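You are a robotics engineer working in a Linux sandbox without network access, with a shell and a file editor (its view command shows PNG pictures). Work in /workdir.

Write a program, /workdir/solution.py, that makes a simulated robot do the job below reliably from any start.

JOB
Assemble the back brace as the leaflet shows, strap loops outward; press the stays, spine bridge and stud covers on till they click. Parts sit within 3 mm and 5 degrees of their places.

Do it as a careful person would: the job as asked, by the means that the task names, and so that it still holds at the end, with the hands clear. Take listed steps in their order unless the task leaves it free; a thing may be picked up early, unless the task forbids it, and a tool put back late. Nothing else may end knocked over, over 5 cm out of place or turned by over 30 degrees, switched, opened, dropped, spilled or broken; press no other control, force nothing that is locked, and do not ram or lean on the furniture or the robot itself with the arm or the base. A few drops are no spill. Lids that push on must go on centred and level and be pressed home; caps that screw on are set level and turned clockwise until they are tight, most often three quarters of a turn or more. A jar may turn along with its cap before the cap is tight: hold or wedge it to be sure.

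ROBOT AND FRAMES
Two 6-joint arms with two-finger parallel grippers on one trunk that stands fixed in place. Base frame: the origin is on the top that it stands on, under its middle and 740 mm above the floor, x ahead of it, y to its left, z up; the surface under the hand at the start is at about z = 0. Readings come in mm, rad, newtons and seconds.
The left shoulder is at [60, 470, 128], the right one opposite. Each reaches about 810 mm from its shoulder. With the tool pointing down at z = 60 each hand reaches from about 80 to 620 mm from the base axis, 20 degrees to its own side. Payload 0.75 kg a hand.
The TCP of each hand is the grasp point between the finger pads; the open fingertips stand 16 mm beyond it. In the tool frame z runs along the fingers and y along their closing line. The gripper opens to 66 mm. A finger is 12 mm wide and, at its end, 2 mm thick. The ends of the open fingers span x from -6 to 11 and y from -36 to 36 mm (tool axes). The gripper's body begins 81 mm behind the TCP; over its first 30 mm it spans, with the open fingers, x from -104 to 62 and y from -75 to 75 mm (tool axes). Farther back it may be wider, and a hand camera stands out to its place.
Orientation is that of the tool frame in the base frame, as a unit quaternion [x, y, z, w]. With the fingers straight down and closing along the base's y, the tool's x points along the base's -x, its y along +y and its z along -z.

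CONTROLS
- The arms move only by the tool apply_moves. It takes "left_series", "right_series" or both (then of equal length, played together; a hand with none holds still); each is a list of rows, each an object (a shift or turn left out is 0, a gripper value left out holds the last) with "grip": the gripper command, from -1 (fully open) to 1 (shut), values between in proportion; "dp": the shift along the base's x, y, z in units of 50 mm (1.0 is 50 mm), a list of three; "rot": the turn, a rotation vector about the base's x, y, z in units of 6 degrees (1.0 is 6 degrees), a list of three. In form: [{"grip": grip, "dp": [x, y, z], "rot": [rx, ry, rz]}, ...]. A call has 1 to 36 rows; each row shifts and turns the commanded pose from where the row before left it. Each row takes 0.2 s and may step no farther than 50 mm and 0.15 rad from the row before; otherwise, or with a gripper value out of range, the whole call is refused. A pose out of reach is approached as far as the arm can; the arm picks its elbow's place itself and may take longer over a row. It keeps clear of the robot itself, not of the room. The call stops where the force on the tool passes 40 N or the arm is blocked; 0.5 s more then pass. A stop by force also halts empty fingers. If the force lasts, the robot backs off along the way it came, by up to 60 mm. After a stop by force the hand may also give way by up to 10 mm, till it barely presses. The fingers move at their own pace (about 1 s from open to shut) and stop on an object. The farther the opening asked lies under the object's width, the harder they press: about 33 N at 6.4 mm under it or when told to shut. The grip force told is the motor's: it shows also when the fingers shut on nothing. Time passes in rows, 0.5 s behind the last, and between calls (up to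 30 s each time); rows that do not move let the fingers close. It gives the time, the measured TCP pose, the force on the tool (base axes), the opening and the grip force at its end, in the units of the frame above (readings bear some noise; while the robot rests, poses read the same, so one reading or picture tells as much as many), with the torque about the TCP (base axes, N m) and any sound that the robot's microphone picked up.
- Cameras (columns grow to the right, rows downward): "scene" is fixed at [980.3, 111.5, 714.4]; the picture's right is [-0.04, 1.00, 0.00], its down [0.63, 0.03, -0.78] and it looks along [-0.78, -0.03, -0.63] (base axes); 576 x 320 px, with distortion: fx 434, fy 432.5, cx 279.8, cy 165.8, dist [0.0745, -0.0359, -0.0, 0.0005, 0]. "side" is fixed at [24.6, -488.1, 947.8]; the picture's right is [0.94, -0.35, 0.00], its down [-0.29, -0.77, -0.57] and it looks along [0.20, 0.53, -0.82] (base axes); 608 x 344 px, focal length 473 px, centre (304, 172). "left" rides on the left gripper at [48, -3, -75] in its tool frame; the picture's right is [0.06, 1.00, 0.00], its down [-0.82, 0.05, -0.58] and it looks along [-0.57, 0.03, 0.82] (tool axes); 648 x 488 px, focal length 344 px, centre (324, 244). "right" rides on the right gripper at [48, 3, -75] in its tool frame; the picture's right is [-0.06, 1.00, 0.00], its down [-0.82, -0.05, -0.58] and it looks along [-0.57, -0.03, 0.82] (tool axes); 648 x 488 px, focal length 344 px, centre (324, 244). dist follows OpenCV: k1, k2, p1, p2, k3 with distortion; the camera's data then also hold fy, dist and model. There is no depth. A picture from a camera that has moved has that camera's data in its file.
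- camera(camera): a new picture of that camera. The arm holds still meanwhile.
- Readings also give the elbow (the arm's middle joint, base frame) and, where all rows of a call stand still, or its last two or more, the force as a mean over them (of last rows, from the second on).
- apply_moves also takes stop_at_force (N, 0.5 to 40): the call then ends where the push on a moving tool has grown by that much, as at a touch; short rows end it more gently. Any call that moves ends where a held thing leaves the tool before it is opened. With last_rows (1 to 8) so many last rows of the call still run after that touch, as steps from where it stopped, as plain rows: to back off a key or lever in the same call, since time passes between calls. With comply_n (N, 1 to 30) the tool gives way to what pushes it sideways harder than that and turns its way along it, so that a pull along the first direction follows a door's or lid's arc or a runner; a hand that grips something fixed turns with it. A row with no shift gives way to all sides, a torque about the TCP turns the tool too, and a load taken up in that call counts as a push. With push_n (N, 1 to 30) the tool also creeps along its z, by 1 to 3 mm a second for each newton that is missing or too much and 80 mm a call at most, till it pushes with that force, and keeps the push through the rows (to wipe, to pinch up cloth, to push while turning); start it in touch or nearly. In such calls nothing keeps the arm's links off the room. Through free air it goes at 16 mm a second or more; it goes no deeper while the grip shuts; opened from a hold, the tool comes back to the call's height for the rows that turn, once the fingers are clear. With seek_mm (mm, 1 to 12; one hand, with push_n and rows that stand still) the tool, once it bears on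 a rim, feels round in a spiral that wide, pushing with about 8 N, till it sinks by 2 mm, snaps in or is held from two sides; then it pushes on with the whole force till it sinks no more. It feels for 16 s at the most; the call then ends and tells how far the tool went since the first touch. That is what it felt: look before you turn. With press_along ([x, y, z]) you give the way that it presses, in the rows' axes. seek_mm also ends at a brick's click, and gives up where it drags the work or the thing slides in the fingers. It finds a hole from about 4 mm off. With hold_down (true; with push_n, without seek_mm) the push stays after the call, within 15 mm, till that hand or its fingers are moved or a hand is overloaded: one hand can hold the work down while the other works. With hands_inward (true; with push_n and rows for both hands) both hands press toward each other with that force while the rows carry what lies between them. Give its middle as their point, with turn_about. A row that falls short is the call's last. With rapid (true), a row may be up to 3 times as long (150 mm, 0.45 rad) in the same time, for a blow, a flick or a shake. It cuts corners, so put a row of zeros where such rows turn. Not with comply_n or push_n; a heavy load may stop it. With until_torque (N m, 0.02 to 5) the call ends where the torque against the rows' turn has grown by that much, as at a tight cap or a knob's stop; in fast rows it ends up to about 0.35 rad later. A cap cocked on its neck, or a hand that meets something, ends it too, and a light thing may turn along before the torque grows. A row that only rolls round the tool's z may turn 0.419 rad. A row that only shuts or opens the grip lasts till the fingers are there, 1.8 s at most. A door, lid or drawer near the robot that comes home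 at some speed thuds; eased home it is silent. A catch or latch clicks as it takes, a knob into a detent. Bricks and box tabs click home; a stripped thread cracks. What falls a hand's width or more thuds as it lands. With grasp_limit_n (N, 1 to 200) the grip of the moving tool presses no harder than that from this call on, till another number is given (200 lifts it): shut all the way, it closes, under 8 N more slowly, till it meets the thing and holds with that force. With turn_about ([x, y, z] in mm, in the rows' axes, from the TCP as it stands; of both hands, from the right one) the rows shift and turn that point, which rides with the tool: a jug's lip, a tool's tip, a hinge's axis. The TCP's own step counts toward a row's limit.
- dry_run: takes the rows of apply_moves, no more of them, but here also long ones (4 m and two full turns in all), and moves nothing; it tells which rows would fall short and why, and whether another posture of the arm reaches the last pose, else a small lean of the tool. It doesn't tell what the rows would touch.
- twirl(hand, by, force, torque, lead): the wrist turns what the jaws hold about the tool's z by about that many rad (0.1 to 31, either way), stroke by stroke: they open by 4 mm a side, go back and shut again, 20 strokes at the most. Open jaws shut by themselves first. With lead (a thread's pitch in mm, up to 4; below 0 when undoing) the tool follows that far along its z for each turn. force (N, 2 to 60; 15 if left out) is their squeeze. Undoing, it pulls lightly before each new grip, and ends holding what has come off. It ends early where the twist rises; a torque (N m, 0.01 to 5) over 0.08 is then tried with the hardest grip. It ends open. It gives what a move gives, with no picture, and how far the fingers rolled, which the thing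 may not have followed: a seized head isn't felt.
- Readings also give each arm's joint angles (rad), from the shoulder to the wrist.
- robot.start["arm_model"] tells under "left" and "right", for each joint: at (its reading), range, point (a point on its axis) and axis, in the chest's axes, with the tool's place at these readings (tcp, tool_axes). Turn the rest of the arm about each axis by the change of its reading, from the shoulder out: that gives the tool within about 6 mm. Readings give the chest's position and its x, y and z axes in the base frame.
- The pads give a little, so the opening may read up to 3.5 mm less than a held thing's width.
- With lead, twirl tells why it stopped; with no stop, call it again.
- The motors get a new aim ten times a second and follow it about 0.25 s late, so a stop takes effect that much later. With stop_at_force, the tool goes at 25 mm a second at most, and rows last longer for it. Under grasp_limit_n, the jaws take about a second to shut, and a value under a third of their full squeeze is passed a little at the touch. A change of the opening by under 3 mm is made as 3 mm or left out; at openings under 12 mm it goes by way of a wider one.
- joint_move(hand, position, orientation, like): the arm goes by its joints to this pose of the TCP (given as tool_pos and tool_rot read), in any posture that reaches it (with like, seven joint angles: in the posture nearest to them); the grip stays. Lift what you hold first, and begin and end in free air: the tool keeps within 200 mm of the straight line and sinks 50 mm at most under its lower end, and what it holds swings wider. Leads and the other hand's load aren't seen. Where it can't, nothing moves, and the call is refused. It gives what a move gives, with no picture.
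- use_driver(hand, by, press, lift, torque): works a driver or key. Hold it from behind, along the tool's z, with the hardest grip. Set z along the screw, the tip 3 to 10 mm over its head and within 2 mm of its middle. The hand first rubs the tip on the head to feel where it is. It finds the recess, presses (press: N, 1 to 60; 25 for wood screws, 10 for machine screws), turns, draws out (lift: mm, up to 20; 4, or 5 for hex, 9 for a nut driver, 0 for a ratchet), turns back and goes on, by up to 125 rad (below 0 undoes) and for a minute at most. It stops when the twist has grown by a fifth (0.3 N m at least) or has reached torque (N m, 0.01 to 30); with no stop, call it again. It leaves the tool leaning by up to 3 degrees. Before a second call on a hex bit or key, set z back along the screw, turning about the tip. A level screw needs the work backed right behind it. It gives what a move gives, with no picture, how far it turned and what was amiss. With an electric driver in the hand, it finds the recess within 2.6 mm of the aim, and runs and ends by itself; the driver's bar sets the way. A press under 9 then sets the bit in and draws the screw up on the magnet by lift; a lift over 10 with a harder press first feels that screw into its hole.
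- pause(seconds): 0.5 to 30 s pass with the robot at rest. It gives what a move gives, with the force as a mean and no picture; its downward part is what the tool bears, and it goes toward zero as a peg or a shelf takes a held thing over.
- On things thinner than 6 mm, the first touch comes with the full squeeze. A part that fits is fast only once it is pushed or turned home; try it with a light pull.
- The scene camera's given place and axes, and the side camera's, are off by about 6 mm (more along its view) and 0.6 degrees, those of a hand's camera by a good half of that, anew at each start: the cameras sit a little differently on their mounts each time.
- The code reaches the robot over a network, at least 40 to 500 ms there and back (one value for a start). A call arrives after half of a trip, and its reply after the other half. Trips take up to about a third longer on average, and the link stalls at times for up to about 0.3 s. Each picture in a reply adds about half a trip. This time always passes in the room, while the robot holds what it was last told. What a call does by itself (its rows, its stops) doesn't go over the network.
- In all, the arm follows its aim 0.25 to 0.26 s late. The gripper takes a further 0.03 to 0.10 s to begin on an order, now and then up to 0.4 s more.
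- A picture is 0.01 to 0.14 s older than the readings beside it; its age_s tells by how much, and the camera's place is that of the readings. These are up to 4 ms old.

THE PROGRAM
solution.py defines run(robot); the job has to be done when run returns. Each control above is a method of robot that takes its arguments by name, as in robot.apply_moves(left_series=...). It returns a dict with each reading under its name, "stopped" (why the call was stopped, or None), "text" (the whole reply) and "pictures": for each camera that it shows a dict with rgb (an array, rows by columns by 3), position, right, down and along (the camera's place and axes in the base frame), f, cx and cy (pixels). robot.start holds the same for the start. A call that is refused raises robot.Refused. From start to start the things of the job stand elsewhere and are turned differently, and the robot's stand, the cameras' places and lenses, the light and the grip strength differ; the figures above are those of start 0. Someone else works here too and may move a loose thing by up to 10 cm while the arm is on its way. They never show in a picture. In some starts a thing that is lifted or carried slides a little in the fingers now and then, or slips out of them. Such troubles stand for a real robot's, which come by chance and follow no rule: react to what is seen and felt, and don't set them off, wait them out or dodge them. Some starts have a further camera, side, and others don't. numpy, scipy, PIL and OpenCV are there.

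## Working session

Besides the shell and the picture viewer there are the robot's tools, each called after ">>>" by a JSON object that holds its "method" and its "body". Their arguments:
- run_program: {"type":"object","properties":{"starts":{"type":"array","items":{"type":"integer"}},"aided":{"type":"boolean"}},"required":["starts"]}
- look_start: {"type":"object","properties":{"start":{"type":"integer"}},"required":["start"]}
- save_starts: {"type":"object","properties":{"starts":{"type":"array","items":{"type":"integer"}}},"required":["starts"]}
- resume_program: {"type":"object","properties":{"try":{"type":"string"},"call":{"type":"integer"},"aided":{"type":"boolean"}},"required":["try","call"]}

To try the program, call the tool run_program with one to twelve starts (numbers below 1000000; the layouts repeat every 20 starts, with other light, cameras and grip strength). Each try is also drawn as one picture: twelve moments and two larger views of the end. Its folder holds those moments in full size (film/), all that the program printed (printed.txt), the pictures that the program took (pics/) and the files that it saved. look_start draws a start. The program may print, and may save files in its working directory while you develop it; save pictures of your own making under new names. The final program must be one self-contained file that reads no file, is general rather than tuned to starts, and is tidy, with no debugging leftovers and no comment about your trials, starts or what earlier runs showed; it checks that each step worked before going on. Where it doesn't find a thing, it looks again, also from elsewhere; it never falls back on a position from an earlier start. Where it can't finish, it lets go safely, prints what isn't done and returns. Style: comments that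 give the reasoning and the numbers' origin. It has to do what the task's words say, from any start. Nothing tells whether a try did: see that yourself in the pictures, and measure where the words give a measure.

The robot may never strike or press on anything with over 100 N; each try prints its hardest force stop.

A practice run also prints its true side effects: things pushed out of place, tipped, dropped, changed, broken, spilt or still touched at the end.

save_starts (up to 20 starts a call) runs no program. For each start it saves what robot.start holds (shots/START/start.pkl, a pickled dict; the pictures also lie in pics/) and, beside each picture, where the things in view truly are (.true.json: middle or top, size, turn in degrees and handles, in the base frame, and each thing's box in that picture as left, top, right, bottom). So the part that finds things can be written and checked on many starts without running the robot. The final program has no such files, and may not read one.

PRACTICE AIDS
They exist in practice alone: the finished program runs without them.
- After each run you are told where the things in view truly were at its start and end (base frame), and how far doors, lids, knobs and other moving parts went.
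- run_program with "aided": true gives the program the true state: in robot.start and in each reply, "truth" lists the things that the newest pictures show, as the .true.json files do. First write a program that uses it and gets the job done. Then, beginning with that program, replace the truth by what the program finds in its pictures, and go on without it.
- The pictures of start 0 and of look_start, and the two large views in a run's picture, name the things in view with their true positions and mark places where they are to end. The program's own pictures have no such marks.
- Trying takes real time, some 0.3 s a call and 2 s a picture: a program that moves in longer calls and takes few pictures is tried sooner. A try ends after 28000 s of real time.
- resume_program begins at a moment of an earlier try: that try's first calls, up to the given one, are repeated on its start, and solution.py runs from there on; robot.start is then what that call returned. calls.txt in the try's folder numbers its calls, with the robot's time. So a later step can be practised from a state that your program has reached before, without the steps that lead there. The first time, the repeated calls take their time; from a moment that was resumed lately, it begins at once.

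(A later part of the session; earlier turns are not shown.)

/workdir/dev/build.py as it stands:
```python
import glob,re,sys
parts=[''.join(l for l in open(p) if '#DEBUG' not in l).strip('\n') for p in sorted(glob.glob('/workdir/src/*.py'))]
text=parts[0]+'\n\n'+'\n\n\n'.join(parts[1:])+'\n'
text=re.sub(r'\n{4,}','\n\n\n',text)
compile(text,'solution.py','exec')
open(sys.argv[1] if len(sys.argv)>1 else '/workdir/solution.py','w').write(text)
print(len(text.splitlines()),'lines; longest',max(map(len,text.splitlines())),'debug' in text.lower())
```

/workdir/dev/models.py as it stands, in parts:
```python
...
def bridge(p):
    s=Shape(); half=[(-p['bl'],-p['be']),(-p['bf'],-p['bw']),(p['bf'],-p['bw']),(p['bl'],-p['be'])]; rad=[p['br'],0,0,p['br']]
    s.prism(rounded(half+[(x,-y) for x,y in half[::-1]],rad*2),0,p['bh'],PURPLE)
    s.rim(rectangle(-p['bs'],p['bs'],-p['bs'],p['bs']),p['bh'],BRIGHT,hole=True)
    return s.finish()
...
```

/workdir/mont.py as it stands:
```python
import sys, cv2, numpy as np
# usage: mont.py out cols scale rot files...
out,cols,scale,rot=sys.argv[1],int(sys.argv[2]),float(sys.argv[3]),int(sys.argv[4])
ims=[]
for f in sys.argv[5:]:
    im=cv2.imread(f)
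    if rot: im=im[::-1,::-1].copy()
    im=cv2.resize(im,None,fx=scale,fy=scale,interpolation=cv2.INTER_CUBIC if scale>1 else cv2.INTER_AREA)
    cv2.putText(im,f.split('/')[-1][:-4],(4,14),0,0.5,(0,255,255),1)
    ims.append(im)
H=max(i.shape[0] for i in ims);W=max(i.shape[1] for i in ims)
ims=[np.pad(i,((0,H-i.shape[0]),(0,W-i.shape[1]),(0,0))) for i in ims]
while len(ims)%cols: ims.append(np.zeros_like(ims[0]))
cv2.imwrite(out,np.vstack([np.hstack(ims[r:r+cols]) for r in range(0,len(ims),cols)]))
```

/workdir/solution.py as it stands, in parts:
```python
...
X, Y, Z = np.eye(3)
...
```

>>> {"method": "resume_program", "body": {"try": "047_start108", "call": 266, "aided": true}}

```text
start 108: the program ran to its end; ended at 675 s after 69 calls; force stops 0; side effects: none; picture: runs/053_start108/film.png
truly, at the start (base frame, mm): pulley carrier middle [405.0, -128.0, 24.0], turned -90.0 degrees; lace pulley middle [221.0, -227.0, 13.0], turned 121.0 degrees; lace pulley middle [150.0, -22.0, 4.0], turned 154.0 degrees; lace pulley middle [166.0, 21.0, 4.0], turned -87.0 degrees; pulley cover middle [358.0, -212.0, 16.0], turned -70.0 degrees; pulley carrier middle [405.0, 222.0, 24.0], turned -90.0 degrees; lace pulley middle [117.0, 91.0, 4.0], turned 178.0 degrees; lace pulley middle [230.0, -98.0, 13.0], turned 38.0 degrees; lace pulley middle [189.0, -181.0, 13.0], turned -23.0 degrees; pulley cover middle [481.0, -249.0, 21.0], turned 11.0 degrees; short stay middle [405.0, 376.0, 21.0], turned -90.0 degrees; long stay middle [405.0, 420.0, 21.0], turned -90.0 degrees; long stay middle [405.0, 332.0, 21.0], turned -90.0 degrees; short stay middle [405.0, 288.0, 21.0], turned -90.0 degrees; stud cover middle [188.0, 281.0, 15.0],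 turned -122.0 degrees; stud cover middle [273.0, 435.0, 15.0], turned 86.0 degrees
truly, at the end (base frame, mm): pulley carrier middle [405.0, -128.0, 24.0], turned -90.0 degrees; lace pulley middle [221.0, -227.0, 13.0], turned 121.0 degrees; lace pulley middle [150.0, -22.0, 4.0], turned 154.0 degrees; lace pulley middle [166.0, 21.0, 4.0], turned -87.0 degrees; pulley cover middle [358.0, -212.0, 16.0], turned -70.0 degrees; pulley carrier middle [405.0, 222.0, 24.0], turned -90.0 degrees; lace pulley middle [117.0, 91.0, 4.0], turned 178.0 degrees; lace pulley middle [230.0, -98.0, 13.0], turned 38.0 degrees; lace pulley middle [189.0, -181.0, 13.0], turned -23.0 degrees; pulley cover middle [481.0, -249.0, 21.0], turned 11.0 degrees; short stay middle [381.0, 104.0, 17.0], turned -90.0 degrees; long stay middle [381.0, 72.0, 17.0], turned -90.0 degrees; long stay middle [381.0, 40.0, 17.0], turned -90.0 degrees; short stay middle [381.0, 8.0, 17.0], turned -90.0 degrees; stud cover middle [188.0, 281.0, 15.0], turned -122.0 degrees; stud cover middle [273.0, 435.0, 15.0], turned 86.0 degrees
tool turned -15.6 at 32
pressed panel 0.89 bridge 1.00 [-0.1  0.4  1. ] [ 0.4 -0.  -5.3] clicks True
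Not fitted: pulley carrier (step 6), pulley carrier (step 7), pulley (
done 5 cpu 2 MB 170
```

```bash
cd /workdir && python dev/build.py && cmp solution.py dev/solution_v4.py && echo restored
```

```text
2307 lines; longest 120 False
restored
```

```bash
cd /workdir && cmp solution.py dev/solution_v4.py
```

```text
(no output)
```

>>> {"method": "run_program", "body": {"starts": [200,201,202,203,204,205,206,207,208,209,210,211]}}

```text
start 200: the program ran to its end; ended at 1766 s after 1028 calls; force stops 0; side effects: none; picture: runs/054_start200/film.png
truly, at the start (base frame, mm): pulley carrier middle [405.0, -128.0, 24.0], turned -90.0 degrees; lace pulley middle [171.0, 56.0, 4.0], turned 90.0 degrees; lace pulley middle [262.0, -242.0, 13.0], turned -96.0 degrees; lace pulley middle [116.0, -140.0, 4.0], turned -172.0 degrees; pulley cover middle [405.0, -215.0, 24.0], turned -90.0 degrees; pulley carrier middle [405.0, 222.0, 24.0], turned -90.0 degrees; lace pulley middle [190.0, -180.0, 13.0], turned 22.0 degrees; lace pulley middle [207.0, -47.0, 13.0], turned 158.0 degrees; lace pulley middle [123.0, -76.0, 4.0], turned -83.0 degrees; pulley cover middle [287.0, -298.0, 20.0], turned -103.0 degrees; short stay middle [405.0, 376.0, 21.0], turned -90.0 degrees; long stay middle [405.0, 420.0, 21.0], turned -90.0 degrees; long stay middle [405.0, 332.0, 21.0], turned -90.0 degrees; short stay middle [405.0, 288.0, 21.0], turned -90.0 degrees; stud cover middle [153.0, 215.0, 6.0], turned 79.0 degrees; stud cover middle [291.0, 339.0, 15.0], turned -84.0 degrees
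truly, at the end (base frame, mm): pulley carrier middle [382.0, -43.0, 20.0], turned -90.0 degrees; lace pulley middle [412.0, 145.0, 22.0], turned 60.0 degrees; lace pulley middle [351.0, -35.0, 22.0], turned -108.0 degrees; lace pulley middle [413.0, -34.0, 22.0], turned 173.0 degrees; pulley cover middle [381.0, 145.0, 25.0], turned 90.0 degrees; pulley carrier middle [381.0, 153.0, 20.0], turned 90.0 degrees; lace pulley middle [382.0, -35.0, 22.0], turned 2.0 degrees; lace pulley middle [381.0, 145.0, 22.0], turned -174.0 degrees; lace pulley middle [351.0, 144.0, 22.0], turned -24.0 degrees; pulley cover middle [381.0, -35.0, 25.0], turned -90.0 degrees; short stay middle [381.0, 103.0, 17.0], turned -90.0 degrees; long stay middle [381.0, 71.0, 17.0], turned -90.0 degrees; long stay middle [381.0, 39.0, 17.0], turned -90.0 degrees; short stay middle [381.0, 7.0, 17.0], turned -90.0 degrees; stud cover middle [321.0, -35.0, 38.0], turned 64.0 degrees; stud cover middle [441.0, 145.0, 38.0], turned -97.0 degrees
Trouble in step 14: the pulley cover is not seen at its place.
The brace is assembled.

start 201: the program ran to its end; ended at 1706 s after 1224 calls; force stops 0; side effects: none; picture: runs/054_start201/film.png
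truly, at the start (base frame, mm): pulley carrier middle [405.0, -228.0, 24.0], turned -90.0 degrees; lace pulley middle [169.0, -236.0, 4.0], turned 46.0 degrees; lace pulley middle [193.0, -339.0, 13.0], turned -40.0 degrees; lace pulley middle [194.0, -178.0, 13.0], turned -165.0 degrees; pulley cover middle [405.0, -315.0, 24.0], turned -90.0 degrees; pulley carrier middle [405.0, 122.0, 24.0], turned -90.0 degrees; lace pulley middle [158.0, 15.0, 4.0], turned 162.0 degrees; lace pulley middle [64.0, -124.0, 4.0], turned -101.0 degrees; lace pulley middle [168.0, -117.0, 4.0], turned 172.0 degrees; pulley cover middle [436.0, -399.0, 16.0], turned 103.0 degrees; short stay middle [405.0, 276.0, 21.0], turned -90.0 degrees; long stay middle [405.0, 320.0, 21.0], turned -90.0 degrees; long stay middle [405.0, 232.0, 21.0], turned -90.0 degrees; short stay middle [405.0, 188.0, 21.0], turned -90.0 degrees; stud cover middle [49.0, 155.0, 6.0], turned -102.0 degrees; stud cover middle [148.0, 95.0, 6.0], turned 95.0 degrees
truly, at the end (base frame, mm): pulley carrier middle [380.0, -142.0, 20.0], turned -90.0 degrees; lace pulley middle [381.0, -134.0, 22.0], turned 75.0 degrees; lace pulley middle [349.0, -134.0, 22.0], turned -57.0 degrees; lace pulley middle [411.0, -134.0, 22.0], turned 164.0 degrees; pulley cover middle [380.0, 45.0, 25.0], turned -91.0 degrees; pulley carrier middle [381.0, 54.0, 20.0], turned 90.0 degrees; lace pulley middle [412.0, 45.0, 22.0], turned -169.0 degrees; lace pulley middle [350.0, 45.0, 22.0], turned -127.0 degrees; lace pulley middle [381.0, 46.0, 22.0], turned -144.0 degrees; pulley cover middle [379.0, -135.0, 25.0], turned 90.0 degrees; short stay middle [380.0, 3.0, 17.0], turned -90.0 degrees; long stay middle [380.0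, -29.0, 17.0], turned -90.0 degrees; long stay middle [380.0, -61.0, 17.0], turned -90.0 degrees; short stay middle [380.0, -93.0, 17.0], turned 90.0 degrees; stud cover middle [321.0, 45.0, 38.0], turned -72.0 degrees; stud cover middle [441.0, 45.0, 38.0], turned 85.0 degrees
Trouble in step 10: the pulley is not between the fingers.
Trouble in step 17: the stud cover lies otherwise than it seemed to.
Trouble in step 19: the stud cover would not go on.
The brace is assembled.

start 202: the program ran to its end; ended at 3922 s after 2496 calls; force stops 2, the hardest at 41 N; side effects: none; picture: runs/054_start202/film.png
truly, at the start (base frame, mm): pulley carrier middle [405.0, -128.0, 24.0], turned -90.0 degrees; lace pulley middle [150.0, -113.0, 4.0], turned -44.0 degrees; lace pulley middle [150.0, -230.0, 4.0], turned 155.0 degrees; lace pulley middle [238.0, -31.0, 13.0], turned -169.0 degrees; pulley cover middle [405.0, -215.0, 24.0], turned -90.0 degrees; pulley carrier middle [405.0, 222.0, 24.0], turned -90.0 degrees; lace pulley middle [169.0, -190.0, 4.0], turned 111.0 degrees; lace pulley middle [146.0, -3.0, 4.0], turned 22.0 degrees; lace pulley middle [121.0, -64.0, 4.0], turned -47.0 degrees; pulley cover middle [405.0, -290.0, 24.0], turned -90.0 degrees; short stay middle [405.0, 376.0, 21.0], turned -90.0 degrees; long stay middle [405.0, 420.0, 21.0], turned -90.0 degrees; long stay middle [405.0, 332.0, 21.0], turned -90.0 degrees; short stay middle [405.0, 288.0, 21.0], turned -90.0 degrees; stud cover middle [282.0, 298.0, 15.0], turned -56.0 degrees; stud cover middle [176.0, 275.0, 6.0], turned -73.0 degrees
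truly, at the end (base frame, mm): pulley carrier middle [380.0, -43.0, 20.0], turned -90.0 degrees; lace pulley middle [411.0, -35.0, 22.0], turned -100.0 degrees; lace pulley middle [349.0, -34.0, 22.0], turned -111.0 degrees; lace pulley middle [382.0, 145.0, 22.0], turned -137.0 degrees; pulley cover middle [381.0, 146.0, 25.0], turned 90.0 degrees; pulley carrier middle [382.0, 153.0, 20.0], turned 90.0 degrees; lace pulley middle [379.0, -35.0, 22.0], turned 123.0 degrees; lace pulley middle [412.0, 145.0, 22.0], turned 66.0 degrees; lace pulley middle [351.0, 145.0, 22.0], turned 13.0 degrees; pulley cover middle [380.0, -35.0, 25.0], turned 90.0 degrees; short stay middle [381.0, 103.0, 17.0], turned -90.0 degrees; long stay middle [381.0, 71.0, 17.0], turned -90.0 degrees; long stay middle [381.0, 39.0, 17.0], turned -90.0 degrees; short stay middle [380.0, 7.0, 17.0], turned -90.0 degrees; stud cover middle [321.0, 146.0, 38.0], turned -71.0 degrees; stud cover middle [440.0, -35.0, 38.0], turned -161.0 degrees
p 11: the fingers met something on the way down to the pulley.
Trouble in step 11: the fingers met something on the way down to the pulley.
Trouble in step 11: the fingers met something on the way down to the pulley.
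Trouble in step 11: the fingers met something on the way down to the pulley.
Trouble in step 11: the fingers met something on the way down to the pulley.
Trouble in step 11: the fingers met something on the way down to the pulley.
Trouble in step 11: the fingers met something on the way down to the pulley.
Trouble in step 11: the fingers met something on the way down to the pulley.
Trouble in step 13: the fingers met something on the way down to the pulley.
Trouble in step 13: the fingers cannot get at the pulley.
Trouble in step 13: the fingers met something on the way down to the pulley.
Trouble in step 13: the fingers met something on the way down to the pulley.
Trouble in step 13: the fingers met something on the way down to the pulley.
Trouble in step 13: the fingers met something on the way down to the pulley.
Trouble in step 13: the fingers met something on the way down to the pulley.
Trouble in step 13: the fingers met something on the way down to the pulley.
Trouble in step 13: the fingers met something on the way down to the pulley.
Trouble in step 13: the fingers cannot get at the pulley.
Trouble in step 13: the right arm was stopped: stopped in row 4 (right hand): the force on the tool passed its limit at 41 N (the readings are from after the stop); the commanded pose is now the measured one.
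Trouble in step 18: the stud cover did not click.
Trouble in step 18: the stud cover did not click.
Trouble in step 18: the stud cover did not click.
Trouble in step 18: the fingers cannot get at the stud cover.
Trouble in step 18: the fingers cannot get at the stud cover.
Trouble in step 18: the stud cover did not click.
Trouble in step 18: the stud cover did not click.
Trouble in step 18: the right arm was stopped: stopped in row 3 (right hand): the force on the tool passed its limit at 40 N (the readings are from after the stop); the commanded pose is now the measured one.
Trouble in step 19: the stud cover did not click.
Trouble in step 19: the stud cover did not click.
Trouble in step 19: the stud cover did not click.
Trouble in step 19: the stud cover did not click.
Trouble in step 19: the stud cover did not click.
Trouble in step 19: the stud cover did not click.
Trouble in step 19: the stud cover did not click.
The brace is assembled.

start 203: the program ran to its end; ended at 1684 s after 1177 calls; force stops 0; side effects: none; picture: runs/054_start203/film.png
truly, at the start (base frame, mm): pulley carrier middle [321.0, -52.0, 22.0], turned -90.0 degrees; lace pulley middle [283.0, -186.0, 13.0], turned -94.0 degrees; lace pulley middle [178.0, -133.0, 9.0], turned 104.0 degrees; lace pulley middle [109.0, -75.0, 4.0], turned 141.0 degrees; pulley cover middle [457.0, -185.0, 16.0], turned 88.0 degrees; pulley carrier middle [405.0, 272.0, 24.0], turned -90.0 degrees; lace pulley middle [142.0, -179.0, 4.0], turned 98.0 degrees; lace pulley middle [142.0, 35.0, 4.0], turned 139.0 degrees; lace pulley middle [120.0, 120.0, 4.0], turned 111.0 degrees; pulley cover middle [365.0, -268.0, 16.0], turned 91.0 degrees; short stay middle [405.0, 426.0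, 21.0], turned -90.0 degrees; long stay middle [405.0, 470.0, 21.0], turned -90.0 degrees; long stay middle [405.0, 382.0, 21.0], turned -90.0 degrees; short stay middle [405.0, 338.0, 21.0], turned -90.0 degrees; stud cover middle [238.0, 394.0, 15.0], turned -35.0 degrees; stud cover middle [141.0, 363.0, 6.0], turned 160.0 degrees
truly, at the end (base frame, mm): pulley carrier middle [379.0, 7.0, 20.0], turned -90.0 degrees; lace pulley middle [348.0, 15.0, 22.0], turned -123.0 degrees; pulley cover middle [380.0, 196.0, 25.0], turned -90.0 degrees; pulley carrier middle [381.0, 203.0, 20.0], turned 90.0 degrees; lace pulley middle [381.0, 195.0, 22.0], turned -175.0 degrees; lace pulley middle [412.0, 196.0, 22.0], turned 155.0 degrees; pulley cover middle [380.0, 16.0, 25.0], turned -90.0 degrees; short stay middle [380.0, 154.0, 17.0], turned -90.0 degrees; long stay middle [380.0, 122.0, 17.0], turned -90.0 degrees; long stay middle [380.0, 90.0, 17.0], turned -90.0 degrees; short stay middle [379.0, 58.0, 17.0], turned -90.0 degrees; stud cover middle [440.0, 195.0, 38.0], turned -35.0 degrees; stud cover middle [320.0, 196.0, 38.0], turned 160.0 degrees; stud cover middle [319.0, 16.0, 38.0], turned 120.0 degrees; stud cover middle [439.0, 15.0, 38.0], turned -36.0 degrees; spine bridge middle [380.0, 106.0, 26.0], turned -91.0 degrees
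Trouble in step 2: the long stay lies otherwise than it seemed to.
Trouble in step 5: the left arm was stopped: stopped in row 14 (left hand): the held thing left the tool; the commanded pose is now the measured one.
Trouble in step 5: the spine bridge is not seen at its place.
Trouble in step 14: the pulley cover is not between the fingers.
The brace is assembled.

start 204: the program ran to its end; ended at 1723 s after 981 calls; force stops 0; side effects: none; picture: runs/054_start204/film.png
truly, at the start (base frame, mm): pulley carrier middle [405.0, -228.0, 24.0], turned -90.0 degrees; lace pulley middle [114.0, -104.0, 4.0], turned -58.0 degrees; lace pulley middle [270.0, -227.0, 13.0], turned -70.0 degrees; lace pulley middle [251.0, -342.0, 13.0], turned -47.0 degrees; pulley cover middle [425.0, -296.0, 20.0], turned 96.0 degrees; pulley carrier middle [405.0, 122.0, 24.0], turned -90.0 degrees; lace pulley middle [145.0, -163.0, 4.0], turned 121.0 degrees; lace pulley middle [149.0, -331.0, 4.0], turned -116.0 degrees; lace pulley middle [158.0, -251.0, 4.0], turned 166.0 degrees; pulley cover middle [506.0, -371.0, 17.0], turned 98.0 degrees; short stay middle [405.0, 276.0, 21.0], turned -90.0 degrees; long stay middle [405.0, 320.0, 21.0], turned -90.0 degrees; long stay middle [405.0, 232.0, 21.0], turned -90.0 degrees; short stay middle [405.0, 188.0, 21.0], turned -90.0 degrees; stud cover middle [248.0, 90.0, 15.0], turned 31.0 degrees; stud cover middle [148.0, 289.0, 6.0], turned -34.0 degrees
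truly, at the end (base frame, mm): pulley carrier middle [381.0, -143.0, 20.0], turned -90.0 degrees; lace pulley middle [413.0, 46.0, 22.0], turned -11.0 degrees; lace pulley middle [350.0, 47.0, 22.0], turned -76.0 degrees; lace pulley middle [350.0, -134.0, 22.0], turned -47.0 degrees; pulley cover middle [381.0, 45.0, 25.0], turned 90.0 degrees; pulley carrier middle [381.0, 54.0, 20.0], turned 90.0 degrees; lace pulley middle [381.0, 47.0, 22.0], turned 60.0 degrees; lace pulley middle [380.0, -135.0, 22.0], turned -147.0 degrees; lace pulley middle [411.0, -135.0, 22.0], turned 135.0 degrees; pulley cover middle [382.0, -134.0, 25.0], turned 90.0 degrees; short stay middle [381.0, 4.0, 17.0], turned -90.0 degrees; long stay middle [381.0, -28.0, 17.0], turned -90.0 degrees; long stay middle [381.0, -60.0, 17.0], turned -90.0 degrees; short stay middle [381.0, -92.0, 17.0], turned 90.0 degrees; stud cover middle [321.0, -134.0, 38.0], turned 15.0 degrees; stud cover middle [441.0, 46.0, 38.0], turned -93.0 degrees
The brace is assembled.

start 205: the program ran to its end; ended at 2199 s after 1208 calls; force stops 0; side effects: none; picture: runs/054_start205/film.png
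truly, at the start (base frame, mm): pulley carrier middle [326.0, -71.0, 23.0], turned -97.0 degrees; lace pulley middle [201.0, -14.0, 13.0], turned 119.0 degrees; lace pulley middle [91.0, 43.0, 4.0], turned 105.0 degrees; lace pulley middle [201.0, -94.0, 13.0], turned 160.0 degrees; pulley cover middle [449.0, -144.0, 16.0], turned -88.0 degrees; pulley carrier middle [405.0, 272.0, 24.0], turned -90.0 degrees; lace pulley middle [154.0, -175.0, 4.0], turned 104.0 degrees; lace pulley middle [77.0, 122.0, 4.0], turned 178.0 degrees; lace pulley middle [76.0, 2.0, 4.0], turned -15.0 degrees; pulley cover middle [353.0, -220.0, 16.0], turned 79.0 degrees; short stay middle [405.0, 426.0, 21.0], turned -90.0 degrees; long stay middle [405.0, 470.0, 21.0], turned -90.0 degrees; long stay middle [405.0, 382.0, 21.0], turned -90.0 degrees; short stay middle [405.0, 338.0, 21.0], turned -90.0 degrees; stud cover middle [294.0, 489.0, 15.0], turned -40.0 degrees; stud cover middle [256.0, 406.0, 15.0], turned 77.0 degrees
truly, at the end (base frame, mm): pulley carrier middle [381.0, 7.0, 20.0], turned -90.0 degrees; lace pulley middle [412.0, 14.0, 22.0], turned 148.0 degrees; lace pulley middle [381.0, 195.0, 22.0], turned 99.0 degrees; lace pulley middle [381.0, 14.0, 22.0], turned -171.0 degrees; pulley cover middle [381.0, 195.0, 25.0], turned 90.0 degrees; pulley carrier middle [381.0, 203.0, 20.0], turned 90.0 degrees; lace pulley middle [350.0, 15.0, 22.0], turned 73.0 degrees; lace pulley middle [412.0, 195.0, 22.0], turned -122.0 degrees; lace pulley middle [350.0, 196.0, 22.0], turned 1.0 degrees; pulley cover middle [380.0, 15.0, 25.0], turned 90.0 degrees; short stay middle [380.0, 153.0, 17.0], turned -90.0 degrees; long stay middle [380.0, 121.0, 17.0], turned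 -90.0 degrees; long stay middle [380.0, 89.0, 17.0], turned -90.0 degrees; short stay middle [380.0, 57.0, 17.0], turned -90.0 degrees; stud cover middle [440.0, 195.0, 38.0], turned -73.0 degrees; stud cover middle [440.0, 15.0, 38.0], turned -29.0 degrees
Trouble in step 19: the fingers cannot get at the stud cover.
Trouble in step 19: the stud cover lies otherwise than it seemed to.
Trouble in step 19: the fingers cannot get at the stud cover.
Trouble in step 19: the stud cover is no longer where it was.
Trouble in step 19: the stud cover has got out of reach.
Trouble in step 19: the fingers cannot get at the stud cover.
Trouble in step 19: the fingers cannot get at the stud cover.
Trouble in step 19: the fingers cannot get at the stud cover.
Trouble in step 19: the fingers cannot get at the stud cover.
Trouble in step 19: the stud cover is no longer where it was.
Trouble in step 19: the stud cover is no longer where it was.
Trouble in step 19: the fingers cannot get at the stud cover.
Giving up: step 19 failed 12 times.
Not fitted: stud cover (step 19).

start 206: the program ran to its end; ended at 1502 s after 1002 calls; force stops 0; side effects: none; picture: runs/054_start206/film.png
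truly, at the start (base frame, mm): pulley carrier middle [405.0, -228.0, 24.0], turned -90.0 degrees; lace pulley middle [160.0, -108.0, 4.0], turned -154.0 degrees; lace pulley middle [189.0, -320.0, 13.0], turned 143.0 degrees; lace pulley middle [223.0, -250.0, 13.0], turned -169.0 degrees; pulley cover middle [405.0, -315.0, 24.0], turned -90.0 degrees; pulley carrier middle [405.0, 122.0, 24.0], turned -90.0 degrees; lace pulley middle [282.0, -202.0, 13.0], turned -166.0 degrees; lace pulley middle [148.0, -258.0, 4.0], turned 145.0 degrees; lace pulley middle [148.0, -176.0, 4.0], turned 85.0 degrees; pulley cover middle [405.0, -390.0, 24.0], turned -90.0 degrees; short stay middle [405.0, 276.0, 21.0], turned -90.0 degrees; long stay middle [405.0, 320.0, 21.0], turned -90.0 degrees; long stay middle [405.0, 232.0, 21.0], turned -90.0 degrees; short stay middle [405.0, 188.0, 21.0], turned -90.0 degrees; stud cover middle [279.0, 232.0, 15.0], turned 73.0 degrees; stud cover middle [233.0, 91.0, 15.0], turned 133.0 degrees
truly, at the end (base frame, mm): pulley carrier middle [382.0, -142.0, 20.0], turned -90.0 degrees; lace pulley middle [412.0, 46.0, 22.0], turned -125.0 degrees; lace pulley middle [351.0, -134.0, 22.0], turned 142.0 degrees; lace pulley middle [413.0, -134.0, 22.0], turned 164.0 degrees; pulley cover middle [380.0, 45.0, 25.0], turned -90.0 degrees; pulley carrier middle [381.0, 54.0, 20.0], turned 90.0 degrees; lace pulley middle [350.0, 45.0, 22.0], turned -165.0 degrees; lace pulley middle [382.0, -134.0, 22.0], turned 121.0 degrees; lace pulley middle [381.0, 46.0, 22.0], turned 115.0 degrees; pulley cover middle [382.0, -134.0, 25.0], turned -90.0 degrees; short stay middle [381.0, 4.0, 17.0], turned -90.0 degrees; long stay middle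 [381.0, -28.0, 17.0], turned -90.0 degrees; long stay middle [381.0, -60.0, 17.0], turned -90.0 degrees; short stay middle [381.0, -92.0, 17.0], turned 90.0 degrees; stud cover middle [441.0, -134.0, 38.0], turned 11.0 degrees; stud cover middle [321.0, -135.0, 38.0], turned 107.0 degrees
The brace is assembled.

start 207: the program ran to its end; ended at 1507 s after 1049 calls; force stops 0; side effects: none; picture: runs/054_start207/film.png
truly, at the start (base frame, mm): pulley carrier middle [391.0, -184.0, 24.0], turned -100.0 degrees; lace pulley middle [145.0, 42.0, 4.0], turned 142.0 degrees; lace pulley middle [189.0, -110.0, 13.0], turned -91.0 degrees; lace pulley middle [97.0, -42.0, 4.0], turned 175.0 degrees; pulley cover middle [405.0, -265.0, 24.0], turned -90.0 degrees; pulley carrier middle [405.0, 172.0, 24.0], turned -90.0 degrees; lace pulley middle [157.0, -182.0, 4.0], turned -41.0 degrees; lace pulley middle [148.0, -45.0, 4.0], turned -64.0 degrees; lace pulley middle [146.0, -279.0, 4.0], turned -109.0 degrees; pulley cover middle [482.0, -333.0, 13.0], turned -103.0 degrees; short stay middle [405.0, 326.0, 21.0], turned -90.0 degrees; long stay middle [405.0, 370.0, 21.0], turned -90.0 degrees; long stay middle [405.0, 282.0, 21.0], turned -90.0 degrees; short stay middle [405.0, 238.0, 21.0], turned -90.0 degrees; stud cover middle [269.0, 290.0, 15.0], turned -83.0 degrees; stud cover middle [262.0, 244.0, 15.0], turned -99.0 degrees
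truly, at the end (base frame, mm): pulley carrier middle [382.0, -94.0, 20.0], turned -90.0 degrees; lace pulley middle [413.0, 93.0, 22.0], turned -172.0 degrees; lace pulley middle [413.0, -85.0, 22.0], turned -121.0 degrees; lace pulley middle [381.0, 94.0, 22.0], turned -140.0 degrees; pulley cover middle [382.0, 94.0, 25.0], turned 90.0 degrees; pulley carrier middle [382.0, 102.0, 20.0], turned 90.0 degrees; lace pulley middle [382.0, -85.0, 22.0], turned -86.0 degrees; lace pulley middle [350.0, 94.0, 22.0], turned -36.0 degrees; lace pulley middle [351.0, -86.0, 22.0], turned -139.0 degrees; pulley cover middle [381.0, -86.0, 25.0], turned -90.0 degrees; short stay middle [381.0, 52.0, 17.0], turned -90.0 degrees; long stay middle [381.0, 20.0, 17.0], turned -90.0 degrees; long stay middle [381.0, -12.0, 17.0], turned -90.0 degrees; short stay middle [381.0, -44.0, 17.0], turned -90.0 degrees; stud cover middle [321.0, 94.0, 38.0], turned -98.0 degrees; stud cover middle [441.0, -86.0, 38.0], turned -158.0 degrees
Trouble in step 5: the spine bridge is not seen at its place.
The brace is assembled.

start 208: the program ran to its end; ended at 1438 s after 1035 calls; force stops 0; side effects: none; picture: runs/054_start208/film.png
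truly, at the start (base frame, mm): pulley carrier middle [405.0, -128.0, 24.0], turned -90.0 degrees; lace pulley middle [221.0, -227.0, 13.0], turned 121.0 degrees; lace pulley middle [150.0, -22.0, 4.0], turned 154.0 degrees; lace pulley middle [166.0, 21.0, 4.0], turned -87.0 degrees; pulley cover middle [358.0, -212.0, 16.0], turned -70.0 degrees; pulley carrier middle [405.0, 222.0, 24.0], turned -90.0 degrees; lace pulley middle [117.0, 91.0, 4.0], turned 178.0 degrees; lace pulley middle [230.0, -98.0, 13.0], turned 38.0 degrees; lace pulley middle [189.0, -181.0, 13.0], turned -23.0 degrees; pulley cover middle [481.0, -249.0, 21.0], turned 11.0 degrees; short stay middle [405.0, 376.0, 21.0], turned -90.0 degrees; long stay middle [405.0, 420.0, 21.0], turned -90.0 degrees; long stay middle [405.0, 332.0, 21.0], turned -90.0 degrees; short stay middle [405.0, 288.0, 21.0], turned -90.0 degrees; stud cover middle [188.0, 281.0, 15.0], turned -122.0 degrees; stud cover middle [273.0, 435.0, 15.0], turned 86.0 degrees
truly, at the end (base frame, mm): pulley carrier middle [381.0, -43.0, 20.0], turned -90.0 degrees; lace pulley middle [350.0, -35.0, 22.0], turned 91.0 degrees; lace pulley middle [350.0, 145.0, 22.0], turned -163.0 degrees; lace pulley middle [381.0, 145.0, 22.0], turned -127.0 degrees; pulley cover middle [381.0, 144.0, 25.0], turned 90.0 degrees; pulley carrier middle [381.0, 153.0, 20.0], turned 90.0 degrees; lace pulley middle [412.0, 145.0, 22.0], turned -136.0 degrees; lace pulley middle [412.0, -36.0, 22.0], turned 23.0 degrees; lace pulley middle [381.0, -35.0, 22.0], turned -39.0 degrees; pulley cover middle [380.0, -36.0, 25.0], turned 90.0 degrees; short stay middle [381.0, 102.0, 17.0], turned -90.0 degrees; long stay middle [381.0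, 70.0, 17.0], turned -90.0 degrees; long stay middle [381.0, 38.0, 17.0], turned -90.0 degrees; short stay middle [380.0, 6.0, 17.0], turned -90.0 degrees; stud cover middle [321.0, 144.0, 38.0], turned -103.0 degrees; stud cover middle [441.0, 144.0, 38.0], turned 54.0 degrees
Trouble in step 7: the right arm was stopped: stopped in row 5 (right hand): the held thing left the tool; the commanded pose is now the measured one.
The brace is assembled.

start 209: the program ran to its end; ended at 1571 s after 1061 calls; force stops 0; side effects: none; picture: runs/054_start209/film.png
truly, at the start (base frame, mm): pulley carrier middle [367.0, -219.0, 23.0], turned 84.0 degrees; lace pulley middle [143.0, -129.0, 4.0], turned -14.0 degrees; lace pulley middle [211.0, -159.0, 13.0], turned -27.0 degrees; lace pulley middle [84.0, -77.0, 4.0], turned -124.0 degrees; pulley cover middle [350.0, -300.0, 16.0], turned 99.0 degrees; pulley carrier middle [405.0, 122.0, 24.0], turned -90.0 degrees; lace pulley middle [192.0, -222.0, 13.0], turned -170.0 degrees; lace pulley middle [79.0, -189.0, 4.0], turned -179.0 degrees; lace pulley middle [260.0, -215.0, 13.0], turned 126.0 degrees; pulley cover middle [405.0, -390.0, 24.0], turned -90.0 degrees; short stay middle [405.0, 276.0, 21.0], turned -90.0 degrees; long stay middle [405.0, 320.0, 21.0], turned -90.0 degrees; long stay middle [405.0, 232.0, 21.0], turned -90.0 degrees; short stay middle [405.0, 188.0, 21.0], turned -90.0 degrees; stud cover middle [247.0, 240.0, 15.0], turned 53.0 degrees; stud cover middle [253.0, 337.0, 15.0], turned -30.0 degrees
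truly, at the end (base frame, mm): pulley carrier middle [382.0, -143.0, 20.0], turned -89.0 degrees; lace pulley middle [380.0, 45.0, 22.0], turned 34.0 degrees; lace pulley middle [350.0, 45.0, 22.0], turned -41.0 degrees; pulley cover middle [380.0, 45.0, 25.0], turned -89.0 degrees; pulley carrier middle [380.0, 53.0, 20.0], turned 90.0 degrees; lace pulley middle [351.0, -136.0, 22.0], turned 163.0 degrees; lace pulley middle [382.0, -135.0, 22.0], turned 113.0 degrees; pulley cover middle [381.0, -135.0, 25.0], turned -90.0 degrees; short stay middle [380.0, 3.0, 17.0], turned -90.0 degrees; long stay middle [381.0, -29.0, 17.0], turned -90.0 degrees; long stay middle [381.0, -61.0, 17.0], turned -90.0 degrees; short stay middle [381.0, -93.0, 17.0], turned 90.0 degrees; stud cover middle [441.0, -135.0, 38.0], turned -5.0 degrees; stud cover middle [440.0, 45.0, 38.0], turned -30.0 degrees; stud cover middle [321.0, -136.0, 38.0], turned -132.0 degrees; stud cover middle [320.0, 44.0, 38.0], turned -112.0 degrees
Trouble in step 14: the right arm was stopped: stopped in row 7 (right hand): the held thing left the tool; the commanded pose is now the measured one.
The brace is assembled.

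start 210: the program ran to its end; ended at 1540 s after 1059 calls; force stops 0; side effects: none; picture: runs/054_start210/film.png
truly, at the start (base frame, mm): pulley carrier middle [405.0, -128.0, 24.0], turned -90.0 degrees; lace pulley middle [178.0, -182.0, 9.0], turned -1.0 degrees; lace pulley middle [230.0, -36.0, 13.0], turned 51.0 degrees; lace pulley middle [145.0, -40.0, 4.0], turned 88.0 degrees; pulley cover middle [374.0, -210.0, 16.0], turned 69.0 degrees; pulley carrier middle [405.0, 222.0, 24.0], turned -90.0 degrees; lace pulley middle [156.0, 2.0, 4.0], turned -123.0 degrees; lace pulley middle [188.0, -93.0, 13.0], turned -36.0 degrees; lace pulley middle [248.0, -241.0, 13.0], turned -173.0 degrees; pulley cover middle [405.0, -290.0, 24.0], turned -90.0 degrees; short stay middle [405.0, 376.0, 21.0], turned -90.0 degrees; long stay middle [405.0, 420.0, 21.0], turned -90.0 degrees; long stay middle [405.0, 332.0, 21.0], turned -90.0 degrees; short stay middle [405.0, 288.0, 21.0], turned -90.0 degrees; stud cover middle [144.0, 344.0, 6.0], turned 89.0 degrees; stud cover middle [150.0, 214.0, 6.0], turned 20.0 degrees
truly, at the end (base frame, mm): pulley carrier middle [380.0, -43.0, 20.0], turned -91.0 degrees; lace pulley middle [380.0, -35.0, 22.0], turned 44.0 degrees; lace pulley middle [382.0, 145.0, 22.0], turned 81.0 degrees; lace pulley middle [350.0, 145.0, 22.0], turned 133.0 degrees; pulley cover middle [381.0, 144.0, 25.0], turned -91.0 degrees; pulley carrier middle [381.0, 153.0, 20.0], turned 90.0 degrees; lace pulley middle [413.0, 145.0, 22.0], turned -77.0 degrees; lace pulley middle [411.0, -36.0, 22.0], turned -66.0 degrees; lace pulley middle [349.0, -35.0, 22.0], turned 169.0 degrees; pulley cover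 middle [379.0, -36.0, 25.0], turned -91.0 degrees; short stay middle [380.0, 102.0, 17.0], turned -90.0 degrees; long stay middle [380.0, 70.0, 17.0], turned -90.0 degrees; long stay middle [380.0, 38.0, 17.0], turned -90.0 degrees; short stay middle [380.0, 6.0, 17.0], turned -90.0 degrees; stud cover middle [321.0, 145.0, 38.0], turned 103.0 degrees; stud cover middle [320.0, -35.0, 38.0], turned 65.0 degrees
Trouble in step 4: the short stay does not sit at its place.
The brace is assembled.

start 211: the program ran to its end; ended at 1545 s after 1034 calls; force stops 0; side effects: none; picture: runs/054_start211/film.png
truly, at the start (base frame, mm): pulley carrier middle [405.0, -178.0, 24.0], turned -90.0 degrees; lace pulley middle [259.0, -229.0, 13.0], turned 110.0 degrees; lace pulley middle [157.0, -197.0, 4.0], turned -102.0 degrees; lace pulley middle [180.0, -101.0, 10.0], turned -48.0 degrees; pulley cover middle [442.0, -262.0, 16.0], turned -90.0 degrees; pulley carrier middle [405.0, 172.0, 24.0], turned -90.0 degrees; lace pulley middle [227.0, -99.0, 13.0], turned -7.0 degrees; lace pulley middle [225.0, -277.0, 13.0], turned 100.0 degrees; lace pulley middle [142.0, -279.0, 4.0], turned 99.0 degrees; pulley cover middle [405.0, -340.0, 24.0], turned -90.0 degrees; short stay middle [405.0, 326.0, 21.0], turned -90.0 degrees; long stay middle [405.0, 370.0, 21.0], turned -90.0 degrees; long stay middle [405.0, 282.0, 21.0], turned -90.0 degrees; short stay middle [405.0, 238.0, 21.0], turned -90.0 degrees; stud cover middle [150.0, 147.0, 6.0], turned 116.0 degrees; stud cover middle [227.0, 158.0, 15.0], turned 162.0 degrees
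truly, at the end (base frame, mm): pulley carrier middle [381.0, -94.0, 20.0], turned -90.0 degrees; lace pulley middle [412.0, -86.0, 22.0], turned 95.0 degrees; lace pulley middle [350.0, 94.0, 22.0], turned -27.0 degrees; lace pulley middle [381.0, 94.0, 22.0], turned 74.0 degrees; pulley cover middle [380.0, 94.0, 25.0], turned 90.0 degrees; pulley carrier middle [381.0, 102.0, 20.0], turned 90.0 degrees; lace pulley middle [412.0, 94.0, 22.0], turned 23.0 degrees; lace pulley middle [381.0, -86.0, 22.0], turned 84.0 degrees; lace pulley middle [350.0, -87.0, 22.0], turned 69.0 degrees; pulley cover middle [380.0, -86.0, 25.0], turned -90.0 degrees; short stay middle [381.0, 52.0, 17.0], turned -90.0 degrees; long stay middle [381.0, 20.0, 17.0], turned -90.0 degrees; long stay middle [381.0, -12.0, 17.0], turned -90.0 degrees; short stay middle [381.0, -44.0, 17.0], turned -90.0 degrees; stud cover middle [320.0, -86.0, 38.0], turned 85.0 degrees; stud cover middle [440.0, -86.0, 38.0], turned 161.0 degrees
Trouble in step 2: the long stay did not click.
The brace is assembled.
```

```bash
cd /workdir
cat runs/054_start202/printed.txt | cut -c1-110 | uniq -c | head -12; for s in 054_start205 054_start202; do echo $s; ls runs/$s/pics/*.png | xargs -n1 basename | sed 's/.png//;s/_left/L/;s/_right/R/' | sort -n | tr '\n' ' '; echo; done
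```

```text
      1 Trouble in step 2: the long stay did not click.
     10 Trouble in step 11: the fingers met something on the way down to the pulley.
      1 Trouble in step 13: the fingers met something on the way down to the pulley.
      1 Trouble in step 13: the fingers cannot get at the pulley.
      7 Trouble in step 13: the fingers met something on the way down to the pulley.
      1 Trouble in step 13: the fingers cannot get at the pulley.
      1 Trouble in step 13: the right arm was stopped: stopped in row 4 (right hand): the force on the tool passed its
      3 Trouble in step 18: the stud cover did not click.
      2 Trouble in step 18: the fingers cannot get at the stud cover.
      2 Trouble in step 18: the stud cover did not click.
      1 Trouble in step 18: the right arm was stopped: stopped in row 3 (right hand): the force on the tool passed its
      7 Trouble in step 19: the stud cover did not click.
054_start205
000L 000R 000_scene 000_side 007L 010L 013L 016L 019L 022L 025L 029L 031L 033L 036L 038L 042R 045R 048R 051R 054R 057R 059R 063R 066R 068R 070R 073R 080L 095L 114L 139L 153L 173L 200L 214L 234L 255L 269L 288L 314L 326L 345L 369L 382L 402L 406L 419L 432L 453L 457L 470L 486L 491L 503L 522L 526L 538L 555L 559L 571L 588L 592L 604L 622L 628R 641R 660R 663R 665R 667R 669R 671R 675L 677L 679L 681L 683L 688R 702R 717L 732L 753L 759R 771R 793R 799L 811L 831L 854L 867L 884L 908L 922L 937L 965L 967L 969L 971L 973L 976R 978R 980R 982R 984R 989L 996L 998L 1000L 1002L 1004L 1007R 1009R 1011R 1013R 1015R 1022R 1024R 1026R 1028R 1030R 1033L 1036L 1038L 1040L 1042L 1046L 1052L 1054L 1056L 1058L 1060L 1063R 1065R 1067R 1069R 1072R 1077L 1083L 1085L 1087L 1089L 1091L 1094R 1096R 1098R 1100R 1102R 1110R 1112R 1114R 1116R 1118R 1121L 1123L 1125L 1127L 1129L 1136L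 1138L 1140L 1142L 1144L 1147R 1149R 1151R 1153R 1155R 1163R 1165R 1167R 1169R 1171R 1174L 1176L 1178L 1180L 1182L 1189L 1191L 1193L 1195L 1197L 1200R 1202R 1204R 1206R 1209R 1214L 1220L 1222L 1224L 1226L 1228L 1231R 1233R 1235R 1237R 1239R 1245L 1251L 1253L 1255L 1257L 1259L 1262R 1264R 1266R 1268R 1270R 
054_start202
000L 000R 000_scene 000_side 007L 010L 013L 015L 018L 020L 023L 027L 029L 031L 034L 036L 040R 043R 046R 049R 052R 055R 058R 061R 064R 066R 068R 071R 078L 093L 112L 139L 153L 170L 193L 195L 197L 199L 202L 205R 207R 209R 211R 213R 219L 233L 252L 276L 289L 308L 334L 348L 366L 388L 401L 413L 432L 454L 467L 487L 494R 506R 528R 534L 547L 564L 568L 581L 598L 602L 615L 631L 637R 653R 655R 657R 659R 661R 664L 666L 668L 670L 672L 677R 693R 695R 697R 699R 701R 704L 706L 708L 710L 712L 717R 733R 735R 737R 739R 741R 744L 746L 748L 750L 752L 758R 773R 775R 777R 779R 781R 784L 786L 788L 790L 792L 798R 813R 815R 817R 819R 821R 824L 826L 828L 830L 832L 838R 853R 855R 857R 859R 861R 864L 866L 868L 870L 872L 877R 893R 895R 897R 899R 901R 904L 906L 908L 910L 912L 917R 933R 935R 937R 939R 941R 944L 946L 948L 950L 952L 957R 972R 974R 976R 978R 981R 984L 986L 988L 990L 992L 997R 1012R 1014R 1016R 1018R 1020R 1023L 1025L 1027L 1029L 1031L 1037R 1049R 1065R 1069R 1081R 1097R 1101R 1116R 1118R 1120R 1122R 1124R 1127L 1129L 1131L 1133L 1135L 1142L 1144L 1146L 1148L 1151L 1154R 1156R 1158R 1160R 1162R 1166R 1181R 1183R 1185R 1187R 1189R 1193L 1195L 1197L 1199L 1201L 1206R 1221R 1223R 1225R 1227R 1229R 1232L 1234L 1236L 1238L 1241L 1246R 1261R 1263R 1265R 1267R 1269R 1272L 1274L 1276L 1278L 1280L 1286R 1301R 1303R 1305R 1307R 1309R 1312L 1314L 1316L 1318L 1320L 1325R 1341R 1343R 1345R 1347R 1349R 1352L 1354L 1356L 1358L 1360L 1365R 1380R 1382R 1384R 1386R 1388R 1392L 1394L 1396L 1398L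 1400L 1405R 1420R 1422R 1424R 1426R 1428R 1431L 1433L 1435L 1437L 1439L 1447L 1449L 1451L 1453L 1455L 1458R 1460R 1462R 1464R 1466R 1470R 1487R 1489R 1491R 1493R 1495R 1498L 1500L 1502L 1504L 1507L 1512R 1524R 1543R 1546R 1548R 1550R 1552R 1554R 1557L 1559L 1561L 1563L 1565L 1571R 1584R 1600L 1612L 1624L 1644L 1651R 1664R 1676R 1689R 1713R 1719L 1731L 1749L 1773L 1785L 1803L 1827L 1839L 1855L 1879R 1881R 1883R 1885R 1887R 1890L 1892L 1894L 1896L 1898L 1904R 1924R 1926R 1928R 1930R 1932R 1935L 1937L 1939L 1941L 1943L 1949R 1969R 1971R 1973R 1976R 1978R 1981L 1983L 1985L 1987L 1989L 1996L 1998L 2000L 2002L 2004L 2007R 2009R 2011R 2013R 2015R 2022R 2024R 2026R 2028R 2030R 2033L 2035L 2037L 2039L 2041L 2047R 2068R 2070R 2072R 2074R 2077R 2080L 2082L 2084L 2086L 2088L 2094R 2114R 2116R 2118R 2120R 2122R 2125L 2127L 2129L 2131L 2133L 2139R 2167R 2169R 2171R 2173R 2175R 2178L 2180L 2182L 2184L 2186L 2192R 2199L 2211L 2227L 2249R 2251R 2253R 2255R 2257R 2260L 2262L 2264L 2266L 2268L 2274R 2295R 2297R 2299R 2301R 2303R 2306L 2308L 2310L 2312L 2314L 2320R 2341R 2343R 2345R 2347R 2349R 2352L 2354L 2356L 2358L 2360L 2366R 2386R 2388R 2390R 2392R 2394R 2397L 2399L 2401L 2403L 2405L 2411R 2432R 2434R 2436R 2438R 2440R 2443L 2445L 2447L 2449L 2451L 2457R 2479R 2481R 2483R 2485R 2487R 2490L 2492L 2494L 2496L 2498L 2504R 2525R 2527R 2529R 2531R 2533R 2536L 2538L 2540L 2542L 2544L 2550R 
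```

View /workdir/runs/054_start205/film.png

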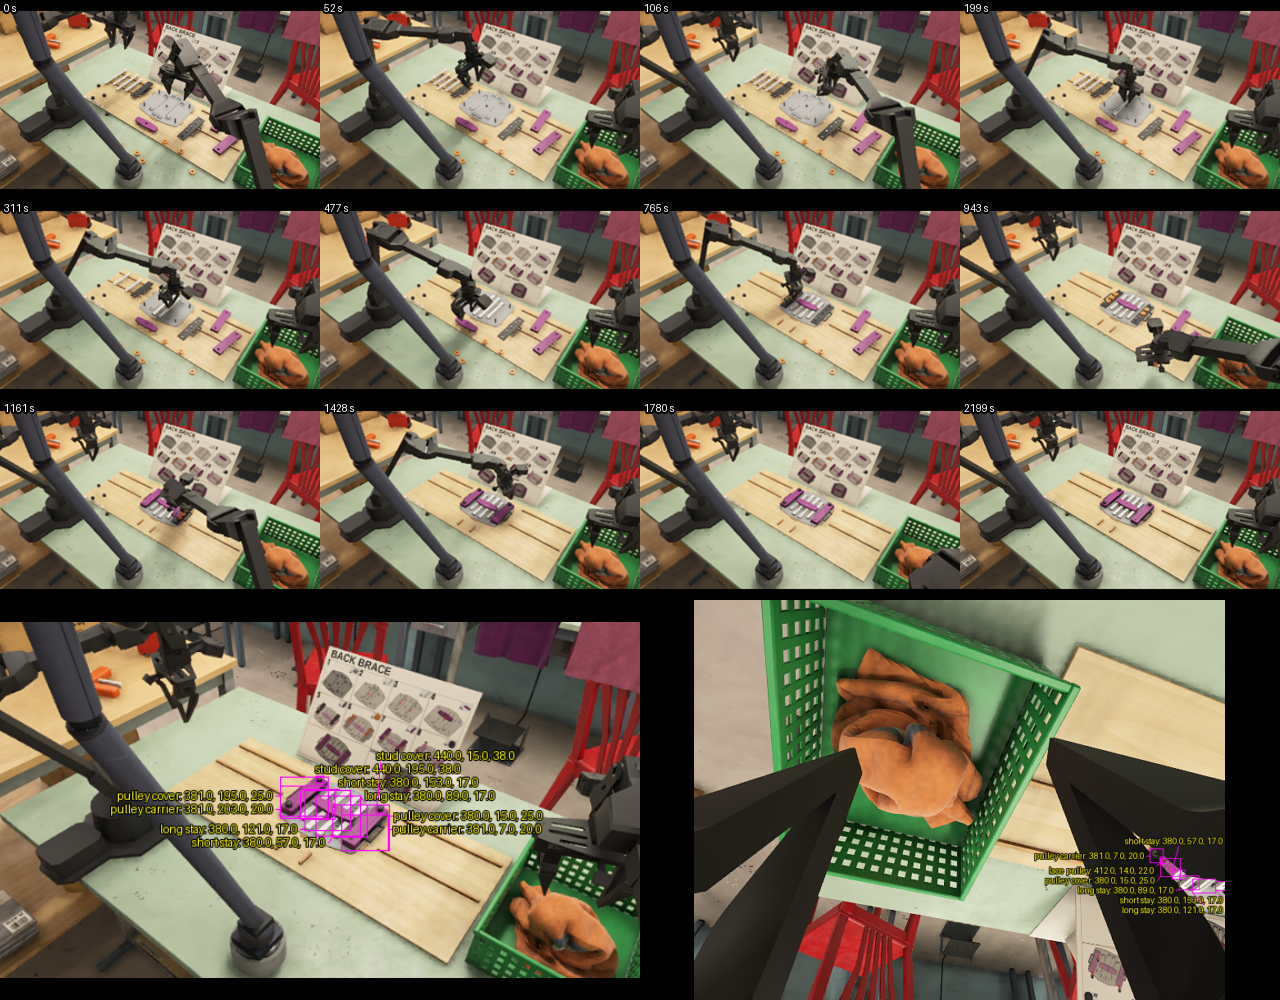

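```bash
cd /workdir && P=runs/054_start205/pics; python mont.py /tmp/m.png 4 0.75 1 $P/029_left.png $P/031_left.png $P/033_left.png $P/036_left.png $P/965_left.png $P/967_left.png $P/969_left.png $P/971_left.png $P/989_left.png $P/1046_left.png $P/1077_left.png $P/1214_left.png
```

```text
(no output)
```

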